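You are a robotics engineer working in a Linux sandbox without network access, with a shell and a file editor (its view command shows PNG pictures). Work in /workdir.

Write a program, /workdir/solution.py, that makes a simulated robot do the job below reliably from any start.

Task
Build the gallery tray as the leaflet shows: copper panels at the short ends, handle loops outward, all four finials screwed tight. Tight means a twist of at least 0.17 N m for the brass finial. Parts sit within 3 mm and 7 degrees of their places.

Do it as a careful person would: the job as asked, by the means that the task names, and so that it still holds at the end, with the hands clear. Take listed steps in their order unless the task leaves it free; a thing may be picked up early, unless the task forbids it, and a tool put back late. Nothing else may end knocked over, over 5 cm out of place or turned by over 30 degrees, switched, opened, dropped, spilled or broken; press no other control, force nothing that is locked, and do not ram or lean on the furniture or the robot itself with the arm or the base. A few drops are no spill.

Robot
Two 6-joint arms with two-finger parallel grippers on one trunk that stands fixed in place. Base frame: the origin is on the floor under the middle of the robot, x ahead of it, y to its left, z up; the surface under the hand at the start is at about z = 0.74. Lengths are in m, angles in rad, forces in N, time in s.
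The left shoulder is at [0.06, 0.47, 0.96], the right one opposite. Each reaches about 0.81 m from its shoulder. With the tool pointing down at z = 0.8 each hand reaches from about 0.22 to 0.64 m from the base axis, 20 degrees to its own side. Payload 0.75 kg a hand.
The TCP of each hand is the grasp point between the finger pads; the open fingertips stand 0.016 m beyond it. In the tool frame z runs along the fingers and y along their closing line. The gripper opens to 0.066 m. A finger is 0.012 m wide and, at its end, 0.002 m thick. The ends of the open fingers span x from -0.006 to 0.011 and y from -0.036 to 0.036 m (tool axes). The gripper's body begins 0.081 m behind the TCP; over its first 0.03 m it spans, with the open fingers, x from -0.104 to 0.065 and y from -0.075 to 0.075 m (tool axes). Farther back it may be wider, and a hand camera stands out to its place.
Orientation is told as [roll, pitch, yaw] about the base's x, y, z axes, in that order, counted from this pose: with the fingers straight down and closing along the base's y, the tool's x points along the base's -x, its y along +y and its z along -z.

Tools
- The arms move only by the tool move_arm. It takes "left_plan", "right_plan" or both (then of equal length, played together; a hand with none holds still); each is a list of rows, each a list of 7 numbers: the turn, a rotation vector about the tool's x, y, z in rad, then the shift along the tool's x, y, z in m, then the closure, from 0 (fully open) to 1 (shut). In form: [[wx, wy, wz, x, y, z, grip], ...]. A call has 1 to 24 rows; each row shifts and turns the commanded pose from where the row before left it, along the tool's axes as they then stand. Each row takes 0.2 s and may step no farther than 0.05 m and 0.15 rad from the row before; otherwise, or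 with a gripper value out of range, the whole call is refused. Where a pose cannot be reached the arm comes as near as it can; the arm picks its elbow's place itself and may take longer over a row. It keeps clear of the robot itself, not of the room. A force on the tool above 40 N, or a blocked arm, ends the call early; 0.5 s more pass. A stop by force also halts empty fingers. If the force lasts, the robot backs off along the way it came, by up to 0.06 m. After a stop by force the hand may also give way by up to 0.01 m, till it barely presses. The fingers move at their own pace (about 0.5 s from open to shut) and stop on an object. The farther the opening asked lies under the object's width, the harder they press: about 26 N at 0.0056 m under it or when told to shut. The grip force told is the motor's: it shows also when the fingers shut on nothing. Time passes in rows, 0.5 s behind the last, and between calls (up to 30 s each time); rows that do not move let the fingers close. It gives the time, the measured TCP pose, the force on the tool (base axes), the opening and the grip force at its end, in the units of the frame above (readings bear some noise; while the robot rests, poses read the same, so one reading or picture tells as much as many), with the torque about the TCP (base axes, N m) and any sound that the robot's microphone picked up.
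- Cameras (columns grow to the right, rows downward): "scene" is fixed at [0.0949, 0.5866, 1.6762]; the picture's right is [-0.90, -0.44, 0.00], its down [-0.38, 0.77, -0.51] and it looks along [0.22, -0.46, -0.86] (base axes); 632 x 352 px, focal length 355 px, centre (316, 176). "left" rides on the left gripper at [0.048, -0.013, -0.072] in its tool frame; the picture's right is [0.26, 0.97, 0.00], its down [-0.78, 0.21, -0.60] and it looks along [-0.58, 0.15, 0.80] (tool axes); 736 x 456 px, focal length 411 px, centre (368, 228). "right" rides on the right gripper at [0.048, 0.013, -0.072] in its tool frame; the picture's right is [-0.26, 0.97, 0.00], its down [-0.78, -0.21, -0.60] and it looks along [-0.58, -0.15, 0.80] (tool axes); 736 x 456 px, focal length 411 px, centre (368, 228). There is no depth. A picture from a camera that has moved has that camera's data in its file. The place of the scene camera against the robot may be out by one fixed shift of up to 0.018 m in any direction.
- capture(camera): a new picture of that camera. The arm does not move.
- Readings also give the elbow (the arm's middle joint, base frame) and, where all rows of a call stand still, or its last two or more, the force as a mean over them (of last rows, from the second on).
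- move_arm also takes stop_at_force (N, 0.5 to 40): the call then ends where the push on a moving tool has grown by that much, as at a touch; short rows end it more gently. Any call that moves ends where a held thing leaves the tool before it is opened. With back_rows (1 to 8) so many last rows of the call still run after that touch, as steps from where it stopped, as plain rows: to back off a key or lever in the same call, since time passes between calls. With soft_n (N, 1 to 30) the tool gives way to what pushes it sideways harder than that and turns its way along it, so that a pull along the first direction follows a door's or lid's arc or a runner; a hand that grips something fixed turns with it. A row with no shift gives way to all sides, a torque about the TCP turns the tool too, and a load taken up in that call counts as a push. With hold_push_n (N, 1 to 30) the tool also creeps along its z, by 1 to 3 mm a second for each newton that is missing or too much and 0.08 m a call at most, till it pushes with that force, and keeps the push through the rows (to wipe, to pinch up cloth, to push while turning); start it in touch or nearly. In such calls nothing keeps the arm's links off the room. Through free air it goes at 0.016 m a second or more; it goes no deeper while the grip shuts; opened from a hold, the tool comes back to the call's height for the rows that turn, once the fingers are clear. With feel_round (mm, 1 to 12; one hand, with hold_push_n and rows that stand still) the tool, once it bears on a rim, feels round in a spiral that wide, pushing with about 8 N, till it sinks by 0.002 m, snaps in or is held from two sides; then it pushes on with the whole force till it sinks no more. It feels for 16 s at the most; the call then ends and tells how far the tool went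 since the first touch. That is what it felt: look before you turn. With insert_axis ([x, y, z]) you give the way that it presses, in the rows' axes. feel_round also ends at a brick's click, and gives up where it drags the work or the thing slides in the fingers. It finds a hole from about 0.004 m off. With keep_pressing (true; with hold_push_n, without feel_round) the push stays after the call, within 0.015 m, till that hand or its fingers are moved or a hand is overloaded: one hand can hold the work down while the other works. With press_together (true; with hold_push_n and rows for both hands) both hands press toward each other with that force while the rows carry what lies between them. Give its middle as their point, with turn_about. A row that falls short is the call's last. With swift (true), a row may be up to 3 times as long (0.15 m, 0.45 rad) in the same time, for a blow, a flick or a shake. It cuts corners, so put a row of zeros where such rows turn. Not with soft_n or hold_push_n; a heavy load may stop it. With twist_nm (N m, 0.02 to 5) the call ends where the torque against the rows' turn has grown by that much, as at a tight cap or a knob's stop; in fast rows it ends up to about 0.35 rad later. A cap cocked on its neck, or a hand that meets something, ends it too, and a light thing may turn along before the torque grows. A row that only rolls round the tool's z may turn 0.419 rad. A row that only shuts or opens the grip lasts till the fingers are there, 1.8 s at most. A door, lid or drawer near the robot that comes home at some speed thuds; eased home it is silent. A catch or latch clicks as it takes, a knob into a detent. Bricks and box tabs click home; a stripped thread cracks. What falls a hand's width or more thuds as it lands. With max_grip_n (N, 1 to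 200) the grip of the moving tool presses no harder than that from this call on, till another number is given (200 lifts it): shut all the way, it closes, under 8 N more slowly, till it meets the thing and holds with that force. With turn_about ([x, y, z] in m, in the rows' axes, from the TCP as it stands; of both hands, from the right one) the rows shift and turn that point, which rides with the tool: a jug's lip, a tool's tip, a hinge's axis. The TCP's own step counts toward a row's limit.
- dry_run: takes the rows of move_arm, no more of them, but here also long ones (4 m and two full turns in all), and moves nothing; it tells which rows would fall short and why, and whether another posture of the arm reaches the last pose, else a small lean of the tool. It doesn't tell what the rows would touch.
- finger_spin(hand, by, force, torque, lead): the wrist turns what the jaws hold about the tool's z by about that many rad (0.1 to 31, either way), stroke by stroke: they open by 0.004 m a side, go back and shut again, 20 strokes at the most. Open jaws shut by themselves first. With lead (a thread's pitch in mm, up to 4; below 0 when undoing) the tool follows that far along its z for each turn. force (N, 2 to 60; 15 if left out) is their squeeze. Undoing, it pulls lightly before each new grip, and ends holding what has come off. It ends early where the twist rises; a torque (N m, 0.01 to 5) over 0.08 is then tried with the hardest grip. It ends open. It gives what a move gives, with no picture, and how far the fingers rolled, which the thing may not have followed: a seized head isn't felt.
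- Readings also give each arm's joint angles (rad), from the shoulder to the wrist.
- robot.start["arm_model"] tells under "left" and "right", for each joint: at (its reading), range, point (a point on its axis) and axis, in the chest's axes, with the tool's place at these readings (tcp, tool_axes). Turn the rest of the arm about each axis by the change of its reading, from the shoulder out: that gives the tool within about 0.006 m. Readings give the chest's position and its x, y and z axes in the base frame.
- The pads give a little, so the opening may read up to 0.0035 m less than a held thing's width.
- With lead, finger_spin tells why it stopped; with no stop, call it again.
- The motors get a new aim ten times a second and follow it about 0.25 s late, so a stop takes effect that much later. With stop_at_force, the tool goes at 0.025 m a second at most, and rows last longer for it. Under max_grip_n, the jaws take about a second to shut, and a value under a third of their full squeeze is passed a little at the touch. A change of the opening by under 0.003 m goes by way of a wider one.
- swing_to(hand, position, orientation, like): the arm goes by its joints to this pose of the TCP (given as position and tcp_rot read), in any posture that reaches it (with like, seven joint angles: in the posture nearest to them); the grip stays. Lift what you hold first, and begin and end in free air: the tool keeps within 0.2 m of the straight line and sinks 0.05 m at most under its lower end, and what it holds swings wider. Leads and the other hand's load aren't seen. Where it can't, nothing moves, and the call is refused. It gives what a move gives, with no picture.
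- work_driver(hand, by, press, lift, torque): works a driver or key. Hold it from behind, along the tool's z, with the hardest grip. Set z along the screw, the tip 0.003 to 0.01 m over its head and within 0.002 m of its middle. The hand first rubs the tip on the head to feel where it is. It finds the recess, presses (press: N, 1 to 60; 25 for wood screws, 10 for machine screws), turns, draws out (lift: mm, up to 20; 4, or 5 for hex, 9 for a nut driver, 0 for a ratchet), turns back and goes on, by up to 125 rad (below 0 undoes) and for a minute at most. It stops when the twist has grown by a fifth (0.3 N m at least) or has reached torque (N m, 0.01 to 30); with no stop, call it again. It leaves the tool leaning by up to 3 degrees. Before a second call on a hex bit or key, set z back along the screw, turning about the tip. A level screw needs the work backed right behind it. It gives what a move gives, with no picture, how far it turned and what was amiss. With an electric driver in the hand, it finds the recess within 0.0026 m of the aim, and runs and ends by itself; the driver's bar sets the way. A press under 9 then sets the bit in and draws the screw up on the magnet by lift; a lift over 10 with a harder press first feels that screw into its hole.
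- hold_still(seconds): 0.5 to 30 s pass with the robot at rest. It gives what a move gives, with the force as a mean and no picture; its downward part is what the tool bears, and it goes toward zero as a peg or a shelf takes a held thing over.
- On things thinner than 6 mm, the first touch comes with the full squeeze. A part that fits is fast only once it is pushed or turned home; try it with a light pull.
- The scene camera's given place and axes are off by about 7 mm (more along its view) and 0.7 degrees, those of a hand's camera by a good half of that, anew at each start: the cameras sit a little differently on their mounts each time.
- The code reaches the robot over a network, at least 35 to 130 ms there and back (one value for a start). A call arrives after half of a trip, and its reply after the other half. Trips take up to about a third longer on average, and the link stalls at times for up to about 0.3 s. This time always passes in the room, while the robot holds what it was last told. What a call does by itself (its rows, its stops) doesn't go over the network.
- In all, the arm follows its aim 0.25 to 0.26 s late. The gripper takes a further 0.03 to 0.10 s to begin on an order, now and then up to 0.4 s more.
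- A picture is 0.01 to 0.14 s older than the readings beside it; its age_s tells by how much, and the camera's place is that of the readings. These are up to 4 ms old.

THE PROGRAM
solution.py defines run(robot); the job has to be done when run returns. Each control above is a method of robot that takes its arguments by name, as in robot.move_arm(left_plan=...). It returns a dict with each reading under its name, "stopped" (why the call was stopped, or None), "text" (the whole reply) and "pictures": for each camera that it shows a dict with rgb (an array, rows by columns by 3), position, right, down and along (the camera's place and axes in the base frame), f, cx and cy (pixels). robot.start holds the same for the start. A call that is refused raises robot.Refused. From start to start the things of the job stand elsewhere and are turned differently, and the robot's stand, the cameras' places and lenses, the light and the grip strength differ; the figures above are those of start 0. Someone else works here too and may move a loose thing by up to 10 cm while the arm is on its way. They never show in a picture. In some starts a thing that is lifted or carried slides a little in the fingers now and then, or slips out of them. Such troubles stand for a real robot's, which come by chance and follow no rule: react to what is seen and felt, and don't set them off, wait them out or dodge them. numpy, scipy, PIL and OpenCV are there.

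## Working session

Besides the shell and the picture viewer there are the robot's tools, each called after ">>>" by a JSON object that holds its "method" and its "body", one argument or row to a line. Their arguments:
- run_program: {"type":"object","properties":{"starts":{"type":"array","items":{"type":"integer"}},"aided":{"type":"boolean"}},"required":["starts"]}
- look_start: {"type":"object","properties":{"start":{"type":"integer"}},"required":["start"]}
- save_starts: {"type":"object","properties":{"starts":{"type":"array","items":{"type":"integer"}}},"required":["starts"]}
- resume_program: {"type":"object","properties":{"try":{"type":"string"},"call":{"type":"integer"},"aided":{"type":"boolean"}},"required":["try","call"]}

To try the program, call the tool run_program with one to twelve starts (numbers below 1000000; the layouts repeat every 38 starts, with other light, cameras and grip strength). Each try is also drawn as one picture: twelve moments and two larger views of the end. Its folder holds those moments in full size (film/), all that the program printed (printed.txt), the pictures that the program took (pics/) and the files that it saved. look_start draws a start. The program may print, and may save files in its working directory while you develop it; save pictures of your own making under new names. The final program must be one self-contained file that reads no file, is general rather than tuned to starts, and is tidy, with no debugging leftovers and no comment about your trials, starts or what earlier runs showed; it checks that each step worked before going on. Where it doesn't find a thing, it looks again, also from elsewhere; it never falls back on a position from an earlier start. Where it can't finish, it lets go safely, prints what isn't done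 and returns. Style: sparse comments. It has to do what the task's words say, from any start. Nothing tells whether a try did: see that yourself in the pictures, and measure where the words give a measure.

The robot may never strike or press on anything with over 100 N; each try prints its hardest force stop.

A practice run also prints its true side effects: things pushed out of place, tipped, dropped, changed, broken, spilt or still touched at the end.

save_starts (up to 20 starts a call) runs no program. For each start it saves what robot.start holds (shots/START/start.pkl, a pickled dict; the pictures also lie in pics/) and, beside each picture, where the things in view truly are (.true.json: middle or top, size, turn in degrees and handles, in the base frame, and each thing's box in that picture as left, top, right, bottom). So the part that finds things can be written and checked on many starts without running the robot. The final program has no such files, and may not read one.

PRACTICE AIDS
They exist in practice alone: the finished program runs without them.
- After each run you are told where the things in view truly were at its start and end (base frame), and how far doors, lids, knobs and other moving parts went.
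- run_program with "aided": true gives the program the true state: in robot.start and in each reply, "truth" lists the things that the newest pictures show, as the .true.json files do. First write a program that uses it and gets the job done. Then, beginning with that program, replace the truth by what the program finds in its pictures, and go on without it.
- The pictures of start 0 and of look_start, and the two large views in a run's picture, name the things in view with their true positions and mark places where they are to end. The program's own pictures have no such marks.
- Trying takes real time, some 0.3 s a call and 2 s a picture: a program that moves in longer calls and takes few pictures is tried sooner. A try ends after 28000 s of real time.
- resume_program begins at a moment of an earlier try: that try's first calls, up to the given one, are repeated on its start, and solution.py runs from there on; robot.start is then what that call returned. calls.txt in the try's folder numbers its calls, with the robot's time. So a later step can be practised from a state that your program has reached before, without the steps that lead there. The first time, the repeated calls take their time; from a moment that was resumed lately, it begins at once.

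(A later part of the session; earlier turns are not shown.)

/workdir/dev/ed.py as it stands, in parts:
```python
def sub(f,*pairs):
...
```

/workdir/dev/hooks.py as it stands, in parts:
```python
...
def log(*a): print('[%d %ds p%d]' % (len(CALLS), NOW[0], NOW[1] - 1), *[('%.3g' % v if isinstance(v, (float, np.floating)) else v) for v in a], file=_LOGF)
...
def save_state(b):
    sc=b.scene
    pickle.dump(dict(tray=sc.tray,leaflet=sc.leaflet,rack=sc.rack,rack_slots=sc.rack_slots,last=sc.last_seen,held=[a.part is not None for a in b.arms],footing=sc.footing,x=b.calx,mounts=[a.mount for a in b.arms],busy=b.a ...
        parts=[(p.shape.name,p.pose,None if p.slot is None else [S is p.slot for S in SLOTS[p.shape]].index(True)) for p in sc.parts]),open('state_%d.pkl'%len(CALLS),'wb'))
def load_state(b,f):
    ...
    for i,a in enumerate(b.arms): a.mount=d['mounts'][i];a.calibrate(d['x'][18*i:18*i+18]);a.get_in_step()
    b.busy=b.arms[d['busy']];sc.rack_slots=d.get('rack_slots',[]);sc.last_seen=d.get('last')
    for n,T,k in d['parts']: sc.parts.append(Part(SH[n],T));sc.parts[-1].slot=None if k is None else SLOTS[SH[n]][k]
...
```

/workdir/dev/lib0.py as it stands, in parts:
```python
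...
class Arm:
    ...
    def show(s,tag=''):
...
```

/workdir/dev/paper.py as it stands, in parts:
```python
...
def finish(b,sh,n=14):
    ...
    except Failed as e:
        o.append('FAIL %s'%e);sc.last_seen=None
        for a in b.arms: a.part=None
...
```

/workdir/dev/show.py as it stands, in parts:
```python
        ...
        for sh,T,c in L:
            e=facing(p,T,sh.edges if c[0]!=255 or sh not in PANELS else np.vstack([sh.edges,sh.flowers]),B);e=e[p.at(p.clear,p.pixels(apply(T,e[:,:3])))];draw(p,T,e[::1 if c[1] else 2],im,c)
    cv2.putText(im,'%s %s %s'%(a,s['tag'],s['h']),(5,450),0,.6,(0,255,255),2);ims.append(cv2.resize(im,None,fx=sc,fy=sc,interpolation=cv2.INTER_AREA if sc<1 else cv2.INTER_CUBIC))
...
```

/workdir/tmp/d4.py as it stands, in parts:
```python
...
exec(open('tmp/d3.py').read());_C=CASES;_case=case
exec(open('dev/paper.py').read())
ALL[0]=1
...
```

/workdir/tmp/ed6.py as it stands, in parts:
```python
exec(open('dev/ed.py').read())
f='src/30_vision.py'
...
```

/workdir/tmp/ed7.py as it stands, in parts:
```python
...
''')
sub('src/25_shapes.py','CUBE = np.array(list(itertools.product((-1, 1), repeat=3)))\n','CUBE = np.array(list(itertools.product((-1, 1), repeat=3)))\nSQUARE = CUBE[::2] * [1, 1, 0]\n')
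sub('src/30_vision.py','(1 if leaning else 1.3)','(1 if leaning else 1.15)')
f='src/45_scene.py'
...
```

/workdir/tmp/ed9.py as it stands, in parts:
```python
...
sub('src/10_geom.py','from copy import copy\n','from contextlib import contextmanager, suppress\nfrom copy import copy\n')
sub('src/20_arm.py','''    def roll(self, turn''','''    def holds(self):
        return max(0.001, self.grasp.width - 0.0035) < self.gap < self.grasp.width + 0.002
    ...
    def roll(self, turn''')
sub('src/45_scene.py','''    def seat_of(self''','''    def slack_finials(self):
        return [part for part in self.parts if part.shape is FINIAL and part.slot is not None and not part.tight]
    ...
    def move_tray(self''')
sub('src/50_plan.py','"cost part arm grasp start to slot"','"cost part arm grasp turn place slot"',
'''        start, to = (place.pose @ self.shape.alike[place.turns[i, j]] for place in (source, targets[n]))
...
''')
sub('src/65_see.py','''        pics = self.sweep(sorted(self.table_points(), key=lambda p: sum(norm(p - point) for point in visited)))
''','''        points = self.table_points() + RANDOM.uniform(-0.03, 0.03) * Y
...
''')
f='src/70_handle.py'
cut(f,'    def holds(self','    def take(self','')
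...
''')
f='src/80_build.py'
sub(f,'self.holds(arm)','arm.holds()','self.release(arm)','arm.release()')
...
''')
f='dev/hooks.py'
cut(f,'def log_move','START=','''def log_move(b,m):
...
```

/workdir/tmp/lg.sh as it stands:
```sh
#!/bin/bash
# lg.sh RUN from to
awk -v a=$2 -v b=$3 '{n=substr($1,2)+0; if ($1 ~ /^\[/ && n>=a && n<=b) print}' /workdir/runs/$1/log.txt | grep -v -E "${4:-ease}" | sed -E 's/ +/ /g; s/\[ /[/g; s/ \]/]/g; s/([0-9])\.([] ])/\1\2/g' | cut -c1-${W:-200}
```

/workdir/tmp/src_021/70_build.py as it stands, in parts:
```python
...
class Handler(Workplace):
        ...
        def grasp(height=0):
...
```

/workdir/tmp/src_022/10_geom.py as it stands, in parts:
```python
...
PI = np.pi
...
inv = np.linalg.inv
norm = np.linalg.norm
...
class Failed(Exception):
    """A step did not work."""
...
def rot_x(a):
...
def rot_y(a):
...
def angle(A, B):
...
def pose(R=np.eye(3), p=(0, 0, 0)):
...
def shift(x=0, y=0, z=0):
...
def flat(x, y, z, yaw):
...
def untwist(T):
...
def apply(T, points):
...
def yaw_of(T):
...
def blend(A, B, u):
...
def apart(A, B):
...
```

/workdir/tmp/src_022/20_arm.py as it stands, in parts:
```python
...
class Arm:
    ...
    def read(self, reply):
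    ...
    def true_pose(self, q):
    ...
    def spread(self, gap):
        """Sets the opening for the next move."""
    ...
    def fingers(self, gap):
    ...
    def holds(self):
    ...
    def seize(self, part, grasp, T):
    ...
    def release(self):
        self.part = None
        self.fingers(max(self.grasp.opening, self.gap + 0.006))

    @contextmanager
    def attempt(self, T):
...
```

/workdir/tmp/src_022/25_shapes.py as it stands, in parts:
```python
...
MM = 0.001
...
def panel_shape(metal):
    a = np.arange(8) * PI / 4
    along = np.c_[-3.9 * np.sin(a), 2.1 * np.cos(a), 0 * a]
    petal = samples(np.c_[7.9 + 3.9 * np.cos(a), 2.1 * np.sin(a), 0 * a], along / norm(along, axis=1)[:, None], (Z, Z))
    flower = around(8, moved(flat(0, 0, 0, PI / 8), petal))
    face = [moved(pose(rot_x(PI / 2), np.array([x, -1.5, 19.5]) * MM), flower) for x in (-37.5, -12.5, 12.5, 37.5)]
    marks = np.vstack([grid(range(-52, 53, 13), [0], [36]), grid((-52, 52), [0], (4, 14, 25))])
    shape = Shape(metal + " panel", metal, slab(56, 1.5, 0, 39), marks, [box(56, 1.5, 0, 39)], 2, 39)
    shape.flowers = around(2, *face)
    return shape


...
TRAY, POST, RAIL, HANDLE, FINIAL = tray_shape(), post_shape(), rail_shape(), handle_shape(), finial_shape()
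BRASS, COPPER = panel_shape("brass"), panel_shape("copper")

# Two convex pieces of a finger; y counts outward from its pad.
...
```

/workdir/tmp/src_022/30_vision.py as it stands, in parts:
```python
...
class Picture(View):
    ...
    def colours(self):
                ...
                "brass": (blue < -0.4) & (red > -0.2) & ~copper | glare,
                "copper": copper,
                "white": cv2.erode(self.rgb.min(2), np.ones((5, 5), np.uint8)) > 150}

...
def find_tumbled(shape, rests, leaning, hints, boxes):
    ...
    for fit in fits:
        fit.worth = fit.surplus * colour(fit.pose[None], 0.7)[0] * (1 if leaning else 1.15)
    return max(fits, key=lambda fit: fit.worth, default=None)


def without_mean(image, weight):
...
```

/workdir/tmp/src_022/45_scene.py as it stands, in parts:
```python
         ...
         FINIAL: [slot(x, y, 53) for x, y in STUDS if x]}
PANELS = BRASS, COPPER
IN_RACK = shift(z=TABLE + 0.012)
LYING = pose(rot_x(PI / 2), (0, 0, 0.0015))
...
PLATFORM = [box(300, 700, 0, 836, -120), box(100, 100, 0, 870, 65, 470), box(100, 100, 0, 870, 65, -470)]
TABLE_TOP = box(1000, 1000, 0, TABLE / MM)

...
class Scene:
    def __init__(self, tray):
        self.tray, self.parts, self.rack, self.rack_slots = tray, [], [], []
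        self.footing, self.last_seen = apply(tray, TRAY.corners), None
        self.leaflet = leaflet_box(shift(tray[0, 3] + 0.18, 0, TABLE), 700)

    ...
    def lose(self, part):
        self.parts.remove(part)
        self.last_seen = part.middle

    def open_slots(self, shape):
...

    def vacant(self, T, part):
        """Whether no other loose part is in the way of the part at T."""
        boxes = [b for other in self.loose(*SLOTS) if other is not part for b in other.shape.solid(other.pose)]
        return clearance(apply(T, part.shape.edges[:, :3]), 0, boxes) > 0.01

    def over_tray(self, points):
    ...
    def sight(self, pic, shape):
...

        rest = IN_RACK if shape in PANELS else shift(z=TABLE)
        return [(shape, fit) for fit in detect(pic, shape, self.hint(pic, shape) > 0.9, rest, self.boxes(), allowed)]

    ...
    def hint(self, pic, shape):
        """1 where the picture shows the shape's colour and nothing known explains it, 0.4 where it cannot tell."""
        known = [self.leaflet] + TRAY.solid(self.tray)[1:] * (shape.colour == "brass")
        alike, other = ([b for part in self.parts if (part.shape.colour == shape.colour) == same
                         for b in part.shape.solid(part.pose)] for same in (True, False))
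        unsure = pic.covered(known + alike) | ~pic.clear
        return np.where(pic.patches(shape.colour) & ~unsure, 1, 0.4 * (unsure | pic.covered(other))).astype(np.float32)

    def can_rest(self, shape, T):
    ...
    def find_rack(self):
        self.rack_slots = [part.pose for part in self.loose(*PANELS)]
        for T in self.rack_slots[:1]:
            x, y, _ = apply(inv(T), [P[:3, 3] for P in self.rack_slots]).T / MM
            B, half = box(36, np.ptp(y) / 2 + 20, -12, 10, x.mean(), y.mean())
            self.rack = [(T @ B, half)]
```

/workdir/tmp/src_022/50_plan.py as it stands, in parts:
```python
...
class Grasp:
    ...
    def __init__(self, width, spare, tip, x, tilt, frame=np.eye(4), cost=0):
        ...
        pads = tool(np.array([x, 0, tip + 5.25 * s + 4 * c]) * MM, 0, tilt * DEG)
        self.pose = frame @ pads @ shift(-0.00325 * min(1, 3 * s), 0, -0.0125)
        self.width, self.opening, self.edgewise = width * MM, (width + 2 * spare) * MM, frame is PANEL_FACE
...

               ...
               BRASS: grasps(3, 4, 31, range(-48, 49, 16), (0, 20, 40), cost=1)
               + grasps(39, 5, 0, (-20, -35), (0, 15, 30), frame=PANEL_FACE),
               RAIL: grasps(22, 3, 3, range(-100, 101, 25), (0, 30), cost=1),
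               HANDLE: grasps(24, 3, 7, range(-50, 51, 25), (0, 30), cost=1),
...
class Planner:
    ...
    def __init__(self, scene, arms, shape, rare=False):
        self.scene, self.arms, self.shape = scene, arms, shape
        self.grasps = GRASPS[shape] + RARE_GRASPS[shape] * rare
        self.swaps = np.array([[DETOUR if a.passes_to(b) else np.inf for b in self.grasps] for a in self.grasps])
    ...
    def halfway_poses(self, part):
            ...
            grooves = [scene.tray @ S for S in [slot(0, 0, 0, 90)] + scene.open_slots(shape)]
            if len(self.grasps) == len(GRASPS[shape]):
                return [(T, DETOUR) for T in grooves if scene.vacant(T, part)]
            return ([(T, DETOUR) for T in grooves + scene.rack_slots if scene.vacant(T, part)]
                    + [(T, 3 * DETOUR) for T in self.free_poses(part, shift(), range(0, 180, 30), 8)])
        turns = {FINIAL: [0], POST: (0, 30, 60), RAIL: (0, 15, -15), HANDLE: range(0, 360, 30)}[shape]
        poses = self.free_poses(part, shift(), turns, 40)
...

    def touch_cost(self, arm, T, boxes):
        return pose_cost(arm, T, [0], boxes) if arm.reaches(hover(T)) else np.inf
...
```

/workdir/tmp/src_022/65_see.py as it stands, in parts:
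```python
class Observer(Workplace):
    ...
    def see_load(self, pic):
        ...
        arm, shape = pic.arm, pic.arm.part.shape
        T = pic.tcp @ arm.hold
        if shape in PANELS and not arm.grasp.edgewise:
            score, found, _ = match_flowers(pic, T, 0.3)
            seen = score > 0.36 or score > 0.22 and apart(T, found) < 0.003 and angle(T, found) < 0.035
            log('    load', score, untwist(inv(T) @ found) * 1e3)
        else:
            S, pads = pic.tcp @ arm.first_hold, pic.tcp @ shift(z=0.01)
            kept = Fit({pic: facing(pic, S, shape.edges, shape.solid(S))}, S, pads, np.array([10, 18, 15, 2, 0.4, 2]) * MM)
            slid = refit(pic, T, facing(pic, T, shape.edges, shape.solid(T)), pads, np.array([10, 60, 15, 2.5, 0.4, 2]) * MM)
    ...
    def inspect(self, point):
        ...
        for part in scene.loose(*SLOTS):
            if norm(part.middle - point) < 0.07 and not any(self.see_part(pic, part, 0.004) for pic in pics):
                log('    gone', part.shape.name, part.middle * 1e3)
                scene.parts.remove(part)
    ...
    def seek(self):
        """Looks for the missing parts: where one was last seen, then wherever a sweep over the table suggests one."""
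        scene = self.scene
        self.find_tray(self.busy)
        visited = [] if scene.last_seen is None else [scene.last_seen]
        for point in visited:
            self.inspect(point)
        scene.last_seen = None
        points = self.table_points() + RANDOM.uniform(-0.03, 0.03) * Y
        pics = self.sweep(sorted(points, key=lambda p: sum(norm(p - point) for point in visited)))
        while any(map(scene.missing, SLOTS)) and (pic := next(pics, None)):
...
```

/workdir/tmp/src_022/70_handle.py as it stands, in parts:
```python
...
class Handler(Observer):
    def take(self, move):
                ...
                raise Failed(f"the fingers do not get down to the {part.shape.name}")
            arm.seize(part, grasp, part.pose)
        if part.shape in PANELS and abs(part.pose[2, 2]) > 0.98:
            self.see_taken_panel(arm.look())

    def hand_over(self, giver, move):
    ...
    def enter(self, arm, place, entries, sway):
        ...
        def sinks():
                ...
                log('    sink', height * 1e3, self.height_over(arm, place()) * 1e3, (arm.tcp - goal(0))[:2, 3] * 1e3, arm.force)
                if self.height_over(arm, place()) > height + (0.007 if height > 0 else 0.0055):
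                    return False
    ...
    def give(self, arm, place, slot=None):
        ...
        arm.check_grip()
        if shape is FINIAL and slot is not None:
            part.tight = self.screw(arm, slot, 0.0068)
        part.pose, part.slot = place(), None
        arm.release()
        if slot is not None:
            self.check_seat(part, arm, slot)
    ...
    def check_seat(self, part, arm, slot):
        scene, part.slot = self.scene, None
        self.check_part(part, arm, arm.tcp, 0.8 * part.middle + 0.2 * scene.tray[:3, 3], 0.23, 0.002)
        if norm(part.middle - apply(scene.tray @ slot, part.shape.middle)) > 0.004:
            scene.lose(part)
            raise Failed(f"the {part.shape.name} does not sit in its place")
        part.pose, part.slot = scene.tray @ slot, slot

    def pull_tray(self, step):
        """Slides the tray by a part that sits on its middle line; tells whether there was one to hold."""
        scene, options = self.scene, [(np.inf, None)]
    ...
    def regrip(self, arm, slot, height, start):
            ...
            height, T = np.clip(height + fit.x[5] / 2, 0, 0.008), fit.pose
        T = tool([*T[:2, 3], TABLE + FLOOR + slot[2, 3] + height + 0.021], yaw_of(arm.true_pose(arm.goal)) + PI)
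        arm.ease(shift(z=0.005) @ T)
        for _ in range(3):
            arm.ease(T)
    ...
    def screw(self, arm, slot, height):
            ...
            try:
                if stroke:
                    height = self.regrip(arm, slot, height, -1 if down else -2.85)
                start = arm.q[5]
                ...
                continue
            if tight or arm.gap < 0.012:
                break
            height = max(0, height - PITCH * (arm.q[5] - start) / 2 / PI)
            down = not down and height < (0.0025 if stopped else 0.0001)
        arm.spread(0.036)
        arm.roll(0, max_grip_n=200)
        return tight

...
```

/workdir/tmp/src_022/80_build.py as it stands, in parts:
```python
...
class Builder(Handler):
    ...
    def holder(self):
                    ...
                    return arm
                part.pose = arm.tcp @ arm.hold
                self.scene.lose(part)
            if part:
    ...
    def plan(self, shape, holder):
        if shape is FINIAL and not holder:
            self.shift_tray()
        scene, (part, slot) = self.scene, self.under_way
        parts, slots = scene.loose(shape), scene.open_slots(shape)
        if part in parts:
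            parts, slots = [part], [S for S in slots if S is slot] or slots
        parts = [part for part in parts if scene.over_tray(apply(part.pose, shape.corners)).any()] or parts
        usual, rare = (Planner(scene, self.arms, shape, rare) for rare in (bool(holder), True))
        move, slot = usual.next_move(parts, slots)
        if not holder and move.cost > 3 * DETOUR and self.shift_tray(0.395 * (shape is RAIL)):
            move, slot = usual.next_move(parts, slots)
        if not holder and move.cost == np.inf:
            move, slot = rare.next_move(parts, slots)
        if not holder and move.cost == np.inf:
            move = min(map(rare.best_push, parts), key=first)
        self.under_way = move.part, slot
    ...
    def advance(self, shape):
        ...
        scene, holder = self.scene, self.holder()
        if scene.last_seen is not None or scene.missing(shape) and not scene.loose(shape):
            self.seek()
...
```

```bash
cd /workdir && W=100 tmp/lg.sh 022_start1041 986 1010 'ease|reply|part'; echo;  W=100 tmp/lg.sh 022_start122 1036 1055 'reply|part'; echo; W=100 tmp/lg.sh 022_start128 846 868 'ease|reply|part'
```

```text
[987 1497s p223] tray 146 0.896 [-0 0.2 0.6 0.3 0.1 0.5] [0.9 1 1.1 0.1 0.1 0.2]
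[987 1497s p223] finial 0.637 [-0.2 -0.1 0] 4.59
[990 1504s p223] stroke 2.84 0.0076 [-0.5 1.1 4.1] 21.8 [-1.5 0.5 21]
[994 1509s p224] tray 136 0.855 [0 0.3 1.4 0.1 0.2 0.6] [0.9 1 1.1 0.1 0.1 0.2]
[994 1509s p224] finial 0.602 [-0.3 -0.1 0.2] 3.86
[999 1516s p224] stroke -0.937 -0.0265 [-1.2 -0.2 -1.4] 10.6 [-7 -6.3 27.1]
[1005 1521s p225] tray 93 0.886 [0 -0 -24.1 -1.6 -5.2 0] [1 1 2.7 0.2 0.2 0.4]
[1005 1521s p225] MOVE finial 0.931 left [494.6 158.7 817] [494.6 158.7 803] t0 x0 w23/37 
[1007 1525s p226] tray 480 0.841 [-0.1 -0 -3.1 -0.2 0.2 0.3] [1 0.9 0.8 0 0.1 0.2]

[1036 1634s p215] stroke 2.84 -0.00393 [2.1 -1.9 -0.4] 22 [0.3 0.2 21.1]
[1040 1640s p216] tray 7 0.636 [0 0 -4.7 -0.2 -0.3 -0] [1 1 11.4 0.3 0.3 0.5]
[1040 1640s p216] finial 0.637 [-0.4 -0.3 -0] 1.79
[1041 1641s p216] ease [-0.4 1.1 -0.4] [0.1 -2.2 5.6 2.5 -3.8 0.2] [-1.2 -3.4 -0.6 0.8 1.8 0.3]
[1042 1642s p216] ease [-0.6 1.9 -1.9] [1 3.9 1.3 2.9 4 -2.7] [-1.5 -4.7 -1.1 -0.2 0.4 1.2]
[1043 1643s p216] ease [-0.2 1.4 -2] [1.4 3.8 2.3 1.5 -0.8 0.3] [-2 -6.1 -1.9 -0.7 0.6 1.1]
[1044 1643s p216] ease [0.4 -0.2 1] [0.4 -3.4 1.6 -0.1 -3.1 0.4] [-2.2 -4.9 -2.4 -0.7 1.7 0.9]
[1045 1646s p216] stroke -0.865 -0.00861 [-4.3 4.2 0.6] 17 [-8.2 -1 24]
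[1050 1650s p217] tray 94 0.803 [-0 -0 -5.5 0 -1.2 0.3] [1 1 1.3 0.1 0.1 0.2]
[1050 1650s p217] finial 0.567 [-0.2 -0 -0.4] 1.1
[1051 1651s p217] ease [-0.1 -0.4 -0.4] [-2.8 2 -2 4.9 1 -5.9] [1 -0.7 0.7 -1.7 -0.4 2.1]
[1052 1652s p217] ease [0.3 0.6 -0] [2 1.5 -2.5 -0.8 5 3.8] [0.3 -1.2 1.6 -1.4 -2.1 0.7]
[1053 1653s p217] tighten -0.864 20.5 0.146 [-0.1 0.4 6.7] 22.7
[1054 1654s p217] tighten -0.765 1.63 0.0262 [-1.2 1.5 7.2] 22.2
[1055 1655s p217] tighten -0.633 19.6 0.116 [-0.8 -0.2 5.4] 21.5

[847 1321s p187] tray 92 0.844 [0 0 -0.3 0.1 0.4 0.2] [1 1 1.6 0.1 0.1 0.2]
[847 1321s p187] finial 0.701 [-0.3 0 0.1] 2.31
[850 1328s p187] stroke 2.84 0.0209 [2.2 -1.4 2.8] 22 [-0.8 0.4 17.9]
[854 1334s p188] tray 85 0.802 [0.1 0 0.3 0 -0.3 0.3] [1 1 1.7 0.1 0.1 0.2]
[854 1334s p188] finial 0.691 [-0.2 0.1 -0.2] 1.18
[858 1340s p188] stroke -1.19 -0.0131 [-2.9 2.1 -0.2] 16.8 [-9.5 -4.8 21.1]
[863 1344s p189] tray 28 0.903 [0 -0 -4.4 -0.3 -0.5 0] [1 1 4.3 0.2 0.3 0.5]
[863 1344s p189] finial 0.593 [-0.4 -0.5 0.1] 1.12
[866 1348s p189] tighten -0.846 7.82 0.0116 [-1.6 0.9 4.6] 21.5
[867 1349s p189] tighten -0.692 3.49 -0.0198 [-3.4 2.1 2.1] 21.5
[868 1350s p189] tighten -0.544 5.85 0.00334 [-2.1 1.9 2.6] 21.5
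```

```bash
cd /workdir && cat dev/ed.py && python3 - <<'E'
exec(open('dev/ed.py').read())
sub('src/20_arm.py','''        self.part = None
        self.fingers(max(self.grasp.opening, self.gap + 0.006))
''','''        self.part = None
        with suppress(Failed):
            self.fingers(self.grasp.opening if self.holds() else self.gap + 0.005)
''')
sub('src/30_vision.py','''                "copper": copper,
''','''                "copper": copper | glare,
                "glare": glare,
''','''        fit.worth = fit.surplus * colour(fit.pose[None], 0.7)[0] * (1 if leaning else 1.15)
''','''        fit.worth = fit.surplus * colour(fit.pose[None], 0.7)[0] * (1 if leaning else 1.15)
        if shape in PANELS:
            fit.worth *= np.clip((max(match_flowers(pic, fit.pose, 0)[0] for pic in hints) - 0.11) / 0.15, 0, 2)
''')
sub('src/25_shapes.py','''BRASS, COPPER = panel_shape("brass"), panel_shape("copper")
''','''PANELS = BRASS, COPPER = panel_shape("brass"), panel_shape("copper")
''','''    a = np.arange(8) * PI / 4
    along = np.c_[-3.9 * np.sin(a), 2.1 * np.cos(a), 0 * a]
    petal = samples(np.c_[7.9 + 3.9 * np.cos(a), 2.1 * np.sin(a), 0 * a], along / norm(along, axis=1)[:, None], (Z, Z))
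    flower = around(8, moved(flat(0, 0, 0, PI / 8), petal))
    face = [moved(pose(rot_x(PI / 2), np.array([x, -1.5, 19.5]) * MM), flower) for x in (-37.5, -12.5, 12.5, 37.5)]
''','','''    shape = Shape(metal + " panel", metal, slab(56, 1.5, 0, 39), marks, [box(56, 1.5, 0, 39)], 2, 39)
    shape.flowers = around(2, *face)
    return shape
''','''    return Shape(metal + " panel", metal, slab(56, 1.5, 0, 39), marks, [box(56, 1.5, 0, 39)], 2, 39)
''')
sub('dev/show.py','sh.edges if c[0]!=255 or sh not in PANELS else np.vstack([sh.edges,sh.flowers])','sh.edges')
sub('src/45_scene.py','PANELS = BRASS, COPPER\n','',
'''        self.tray, self.parts, self.rack, self.rack_slots = tray, [], [], []
        self.footing, self.last_seen = apply(tray, TRAY.corners), None
''','''        self.tray, self.parts, self.rack, self.leads = tray, [], [], []
        self.footing = apply(tray, TRAY.corners)
''','''        self.parts.remove(part)
        self.last_seen = part.middle
''','''        """Strikes off a part; where it was is a lead for the search."""
        if part in self.parts:
            self.parts.remove(part)
            self.leads.append(part.middle)
''','''    def vacant(self, T, part):
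        """Whether no other loose part is in the way of the part at T."""
        boxes = [b for other in self.loose(*SLOTS) if other is not part for b in other.shape.solid(other.pose)]
        return clearance(apply(T, part.shape.edges[:, :3]), 0, boxes) > 0.01
''','''    def neighbours(self, part, T, reach):
        """The other loose parts that are within reach of the part at T."""
        outline = apply(T, part.shape.edges[:, :3])
        return [other for other in self.loose(*SLOTS)
                if other is not part and clearance(outline, 0, other.shape.solid(other.pose)) < reach]
''','self.hint(pic, shape) > 0.9, rest','self.hint(pic, shape) > 0.45, rest',
'''        known = [self.leaflet] + TRAY.solid(self.tray)[1:] * (shape.colour == "brass")
''','''        fittings = TRAY.solid(self.tray)[1:] + [(self.tray @ B, half) for B, half in TRAY_RIM]
        known = [self.leaflet] + fittings * (shape.colour == "brass")
''','''        return np.where(pic.patches(shape.colour) & ~unsure, 1, 0.4 * (unsure | pic.covered(other))).astype(np.float32)
''','''        shown = 1 - 0.5 * pic.colours["glare"] * (shape.colour != "steel")
        return np.where(pic.patches(shape.colour) & ~unsure, shown, 0.4 * (unsure | pic.covered(other))).astype(np.float32)
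''','''        self.rack_slots = [part.pose for part in self.loose(*PANELS)]
        for T in self.rack_slots[:1]:
            x, y, _ = apply(inv(T), [P[:3, 3] for P in self.rack_slots]).T / MM
''','''        poses = [part.pose for part in self.loose(*PANELS)]
        for T in poses[:1]:
            x, y, _ = apply(inv(T), [P[:3, 3] for P in poses]).T / MM
''','''TABLE_TOP =''','''TRAY_RIM = [side for s in (1, -1) for side in (box(147, 3, -10, 0, y=83 * s), box(3, 84, -10, 0, x=146 * s))]
TABLE_TOP =''')
sub('src/50_plan.py','min(1, 3 * s)','min(1, 0.4 + 3 * s)',
'''               + grasps(39, 5, 0, (-20, -35), (0, 15, 30), frame=PANEL_FACE),
''','''               + grasps(39, 5, 0, (-20, -35), (0, 15, 30), frame=PANEL_FACE, cost=1)
               + grasps(39, 7, -6, (-20, -35), (0, 15, 30), frame=PANEL_FACE),
''','''            if len(self.grasps) == len(GRASPS[shape]):
                return [(T, DETOUR) for T in grooves if scene.vacant(T, part)]
            return ([(T, DETOUR) for T in grooves + scene.rack_slots if scene.vacant(T, part)]
                    + [(T, 3 * DETOUR) for T in self.free_poses(part, shift(), range(0, 180, 30), 8)])
''','''            on_edge = self.free_poses(part, shift(), range(0, 180, 30), 8) if self.rare else []
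            return ([(T, DETOUR) for T in grooves if not scene.neighbours(part, T, 0.01)]
                    + [(T, 2 * DETOUR) for T in on_edge])
''','''        self.scene, self.arms, self.shape = scene, arms, shape
''','''        self.scene, self.arms, self.shape, self.rare = scene, arms, shape, rare
''','''    def touch_cost(self''','''    def move_aside(self, part):
        """The move that gets a part out of another's way."""
        scene = self.scene
        stops = [self.place(T, scene.boxes(part), onward=cost + 1.5 * DETOUR) for T, cost in self.halfway_poses(part)
                 if apart(T, part.pose) > 0.08 and scene.seat_of(self.shape, T) is None]
        return self.move(part, self.source(part), stops + [Place(part.pose, self.no_way)])

    def touch_cost(self''')
sub('src/65_see.py','''            score, found, _ = match_flowers(pic, T, 0.3)
            seen = score > 0.36 or score > 0.22 and apart(T, found) < 0.003 and angle(T, found) < 0.035
            log('    load', score, untwist(inv(T) @ found) * 1e3)
        else:
            S, pads = pic.tcp @ arm.first_hold, pic.tcp @ shift(z=0.01)
''','''            matches = [match_flowers(pic, pads @ pose(rot_y(a)) @ inv(pads) @ T, 0.06) for a in np.linspace(-0.48, 0.48, 9)]
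            score, found = max([(score - 0.1 * angle(T, S) - 6 * apart(pads, S @ inv(T) @ pads), S) for score, S, _ in matches],
                               key=first)
            seen = score > 0.225
            log('    load', score, untwist(inv(T) @ found) * 1e3)
        else:
            S = pic.tcp @ arm.first_hold
''','''        T = pic.tcp @ arm.hold
        if shape in PANELS''','''        T, pads = pic.tcp @ arm.hold, pic.tcp @ shift(0.002, 0, 0.01)
        if shape in PANELS''',
'''            if norm(part.middle - point) < 0.07 and not any(self.see_part(pic, part, 0.004) for pic in pics):
''','''            upright = abs(part.pose[2, 2]) > 0.99
            if norm(part.middle - point) < 0.07 and not (upright and any(self.see_part(pic, part, 0.004) for pic in pics)):
''','''        """Looks for the missing parts: where one was last seen, then''','''        """Looks for the missing parts: where they were last seen, then''','''        visited = [] if scene.last_seen is None else [scene.last_seen]
        for point in visited:
            self.inspect(point)
        scene.last_seen = None
''','''        visited = []
        while scene.leads:
            if any(map(scene.missing, SLOTS)):
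                self.inspect(scene.leads[-1])
            visited.append(scene.leads.pop())
''')
sub('src/70_handle.py','''            arm.seize(part, grasp, part.pose)
''','''            arm.seize(part, grasp, part.pose)
        for leaning in self.scene.neighbours(part, part.pose, 0.003):
            self.scene.lose(leaning)
''','''        if shape is FINIAL and slot is not None:
            part.tight = self.screw(arm, slot, 0.0068)
        part.pose, part.slot = place(), None
        arm.release()
''','''        if shape is FINIAL and slot is not None:
            part.tight = self.screw(arm, slot, 0.0068)
        part.pose = place()
        arm.release()
''','''        self.check_part(part, arm, arm.tcp, 0.8 * part.middle + 0.2 * scene.tray[:3, 3], 0.23, 0.002)
        if norm(part.middle - apply(scene.tray @ slot, part.shape.middle)) > 0.004:
            scene.lose(part)
            raise Failed(f"the {part.shape.name} does not sit in its place")
''','''        try:
            self.check_part(part, arm, arm.tcp, 0.8 * part.middle + 0.2 * scene.tray[:3, 3], 0.23, 0.002)
            if norm(part.middle - apply(scene.tray @ slot, part.shape.middle)) > 0.004:
                raise Failed(f"the {part.shape.name} does not sit in its place")
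        except Failed:
            scene.lose(part)
            raise
''','''                if stroke:
''','''                if stroke or not -0.0005 < arm.hold[0, 3] < 0.0035:
''','''            if tight or arm.gap < 0.012:
''','''            if tight or not arm.holds():
''','''        arm.spread(0.036)
        arm.roll(0, max_grip_n=200)
''','''        arm.spread(arm.gap + 0.004)
        arm.roll(0, max_grip_n=200)
''','''yaw_of(arm.true_pose(arm.goal)) + PI)
''','''yaw_of(arm.true_pose(arm.goal)) + PI)
        T = T @ shift(-0.0012)
''','''(0.007 if height > 0 else 0.0055)''','''(0.0055 if height < 0 else 0.004 if arm.part.shape in PANELS else 0.007)''')
sub('src/80_build.py','''                part.pose = arm.tcp @ arm.hold
''','''                T = arm.tcp @ arm.hold  # a slip is noticed late, so the part lies back along the way
                part.pose = blend(T, part.pose, 0.06 / max(0.12, apart(T, part.pose)))
''','scene.last_seen is not None or','scene.leads or','''        if shape is FINIAL and not holder:
            self.shift_tray()
        scene, (part, slot) = self.scene, self.under_way
''','''        scene, (part, slot) = self.scene, self.under_way

        def aside(other):
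            return Planner(scene, self.arms, other.shape, True).move_aside(other)

        if holder and holder.part.shape is not shape:
            return aside(holder.part)
        if shape is FINIAL and not holder:
            self.shift_tray()
''','''            move, slot = rare.next_move(parts, slots)
''','''            move, slot = rare.next_move(parts, slots)
            move = min([move, *map(aside, scene.neighbours(move.part, move.part.pose, 0.02))], key=first)
''')
sub('dev/hooks.py','rack_slots=sc.rack_slots,last=sc.last_seen','leads=sc.leads',"sc.rack_slots=d.get('rack_slots',[]);sc.last_seen=d.get('last')","sc.leads=d.get('leads',[]) or [d['last']]*(d.get('last') is not None)")
sub('dev/paper.py','sc.last_seen=None','sc.leads=[]')
E
grep -n "last_seen\|rack_slots\|vacant\|flowers" src/*.py | cut -c1-120
```

```text
def sub(f,*pairs):
    s=open(f).read()
    for a,b in zip(pairs[::2],pairs[1::2]):
        assert s.count(a)==1,(f,a,s.count(a)); s=s.replace(a,b)
    open(f,'w').write(s)
def cut(f,a,b,new):
    s=open(f).read();i=s.index(a);j=s.index(b,i+1) if b else len(s);open(f,'w').write(s[:i]+new+s[j:])
src/30_vision.py:359:            fit.worth *= np.clip((max(match_flowers(pic, fit.pose, 0)[0] for pic in hints) - 0.11) 
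src/30_vision.py:378:def match_flowers(pic, T, turn):
src/30_vision.py:379:    """Slides and turns a panel in its own plane till its flowers match: the score, the pose, and a
src/65_see.py:24:            matches = [match_flowers(pic, pads @ pose(rot_y(a)) @ inv(pads) @ T, 0.06) for a in np.lins
src/65_see.py:40:        """The camera grazes the panel's face, so the known height has to tell how far off its flowers 
src/65_see.py:42:        score, found, spot = match_flowers(pic, T, 0)
```

```bash
cd /workdir && ls src dev tmp | head -120 && wc -l src/*.py && diff -r tmp/src_022 src | grep -c '^[<>]'
```

```text
dev:
cal1.py
cal2.py
cal3.py
cal4.py
dump.py
e10.py
e11.py
e12.py
e13.py
e14.py
e15.py
e16.py
e17.py
e3.py
e4.py
e4a.py
e5.py
e6.py
e7.py
e8.py
e9.py
ed.py
grid.py
hooks.py
lag.py
lag2.py
lay.py
lib0.py
mock.py
mont.py
off.py
paper.py
parfit.py
plot.py
reach.py
rect.py
show.py
sim.py
stats.py
sv.py
vis0.py

src:
10_geom.py
20_arm.py
25_shapes.py
30_vision.py
40_calib.py
45_scene.py
50_plan.py
60_job.py
65_see.py
70_handle.py
80_build.py

tmp:
006_start24.cal
006_start3.cal
006_start6.cal
006_start9.cal
008_start0.cal
008_start3.cal
009_start3.cal
009_start6.cal
a.png
b.png
c1.py
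c2.py
cl.py
d1.py
d2.py
d3.py
d4.py
d5.py
d6.py
det39.pkl
det75.pkl
ed1.py
ed2.py
ed3.py
ed4.py
ed5.py
ed6.py
ed7.py
ed8.py
ed9.py
eyes.pkl
f1.py
f2.py
f3.py
f4.py
f5.py
f6.py
f7.py
f8.py
f9.py
h1.py
h2.py
h3.py
h4.py
h5.py
h6.py
h7.py
h8.py
k1.py
k2.py
k3.py
k4.py
lg.sh
loads.txt
m0.png
m1.py
m1.txt
m12.png
m2.py
m2.txt
m24.png
m3.py
m36.png
   150 src/10_geom.py
   206 src/20_arm.py
   178 src/25_shapes.py
   395 src/30_vision.py
   126 src/40_calib.py
   215 src/45_scene.py
   281 src/50_plan.py
   108 src/60_job.py
   117 src/65_see.py
   332 src/70_handle.py
   146 src/80_build.py
  2254 total
135
```

```bash
cd /workdir && cat dev/mock.py && cat tmp/d4.py && cat tmp/d5.py && cat tmp/d6.py
```

```text
exec(open('dev/sim.py').read())
IMG=cv2.imread(shots('runs/018_start6')[94]['file'])[:,:,::-1].copy()
class Mock:
    class Refused(Exception): pass
    def __init__(s,b): s.b=b;s.T={a.name:a.reading for a in b.arms};s.g={'left':0,'right':0};s.n=0;s.rows=0;s.pics=0;s.tw=0;s.w=0.02
    def reply(s):
        r={'stopped':None,'text':''}
        for h,T in s.T.items():
            r.update({h+'_position':T[:3,3],h+'_tcp_rot':Rotation.from_matrix(T[:3,:3]@DOWN).as_euler('xyz'),h+'_finger_gap':max((1-s.g[h])*OPEN,s.w[h] if isinstance(s.w,dict) else s.w),h+'_ft_force':[0,0,0],h+'_torque':-T[:3,2]*.3,h+'_joint angles':[0]*7})
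        return r
    def move_arm(s,**k):
        s.n+=1
        for h in s.T:
            for row in k.get(h+'_plan',[]):
                assert norm(row[3:6])<=.05 and (norm(row[:3])<=.15 or norm(row[:2])==0 and abs(row[2])<.419) and len(k[h+'_plan'])<=24,row
                s.T[h]=s.T[h]@twist(np.array(row[:6],float));s.g[h]=row[6];s.rows+=1
        return s.reply()
    def swing_to(s,hand,position,orientation,like): s.n+=1;s.T[hand]=pose(Rotation.from_euler('xyz',orientation).as_matrix()@DOWN,position);return s.reply()
    def capture(s,camera):
        s.pics+=1;a=s.b.arms[camera=='right'];C=shift(*a.camera_bias)@s.T[camera]@a.mount
        return {'pictures':{camera:dict(rgb=IMG,position=C[:3,3],right=C[:3,0],down=C[:3,1],along=C[:3,2])}}
SAG=SAG*0;FRICTION=FRICTION*0;time.sleep=lambda t:None
def save_state(b): pass
def mock(n):
    b=synth(n);R=b.robot=Mock(b);b.busy=b.arms[0];R.w={'left':0,'right':0}
    for a in b.arms: a.robot=R;a.get_in_step(parked(a))
    b.see_tray=lambda *a:True;b.see_part=lambda *a:True;b.see_load=lambda p:True;b.see_taken_panel=lambda p:None
    return b
_seize=Arm.seize
def seize(a,p,g,T): a.robot.w[a.name]=g.width;_seize(a,p,g,T)
Arm.seize=seize
if __name__=='__main__':
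    def log(*a):
        if a[0] in('TROUBLE','PULL'): print(*a)
    def log_move(b,m): print(brief(m),end='; ')
    for n in map(int,sys.argv[1:]):
        b=mock(n);[b.build(s) for s in SLOTS];b.clear_hands();print('\ncalls',b.robot.n,'rows',b.robot.rows,'pics',b.robot.pics,[p.tight for p in b.scene.parts if p.shape is FINIAL])
import sys
A=sys.argv[1];sys.argv=['x']
exec(open('tmp/d3.py').read());_C=CASES;_case=case
exec(open('dev/paper.py').read())
ALL[0]=1
for i in eval(A):
    sc,sh,pics=case(i);arms,sc0=load(CASES[i][0]);sc.rack_slots=[p.pose for p in sc0.parts if p.shape in PANELS];t=time.time()
    b=Builder.__new__(Builder);b.arms,b.scene=arms,sc;n=len(sc.parts)
    for q in sc.parts: q.tight=True
    _m=sc.missing;sc.missing=lambda s:(s is sh and len(sc.parts)==n)
    sc.recover(pics);del sc.missing;o.clear()
    if len(sc.parts)==n: print(i,sh.name,'NOT FOUND',flush=True);continue
    p=sc.parts[-1];d='%s up%s %s'%((p.middle*1e3).astype(int),np.abs(p.pose[2,:3]).round(1),'SEATED'*(p.slot is not None))
    b.under_way=p,None
    try:
        for k in range(8):
            if p.slot is not None: break
            b.advance(sh)
        else: o.append('LOOP')
    except Failed as e: o.append('FAIL %s'%e)
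    print(i,sh.name,d,'; '.join(o),round(time.time()-t),flush=True)
import sys
ARGS=sys.argv[1:];sys.argv=['x']
exec(open('tmp/d3.py').read())
import re
NT={'post':'post','rail':'rail','handle':'handle','finial':'finial','brass panel':'brass panel','copper panel':'copper panel'}
def more(prefix):
  for run in sorted(glob.glob('runs/%s*'%prefix)):
    name=None
    for l in open(run+'/log.txt'):
        w=l.split()
        if len(w)>3 and w[3]=='MOVE': name=' '.join(w[4:6]) if w[5]=='panel' else w[4]
        if len(w)>3 and w[3]=='INSPECT' and name: k=int(w[2][1:-1]);CASES.append([run,name,None,[k+1,k+2,k+3]])
more('022')
def truth_err(i,sh,T):
    S=shots(CASES[i][0]);P=[t['centre'] for k in CASES[i][3] for t in S[k]['truth'] or [] if NT[sh.name] in t['name']]
    return min([norm(apply(T,sh.middle)-p) for p in P]+[.999])*1e3
exec(open('tmp/d5.py').read())
I=[i for i,c in enumerate(CASES) if 'panel' in c[1]]
for i in I[int(ARGS[0])::2]:
    sc,sh,pics=case(i);f=sc.best_guess(sh,pics)
    if not f: print(i,'none');continue
    print(i,CASES[i][0][-4:],'w%d'%f.worth,'err%d'%truth_err(i,sh,f.pose),[int(match_flowers(p,f.pose,0)[0]*100) for p in pics],flush=True)
```

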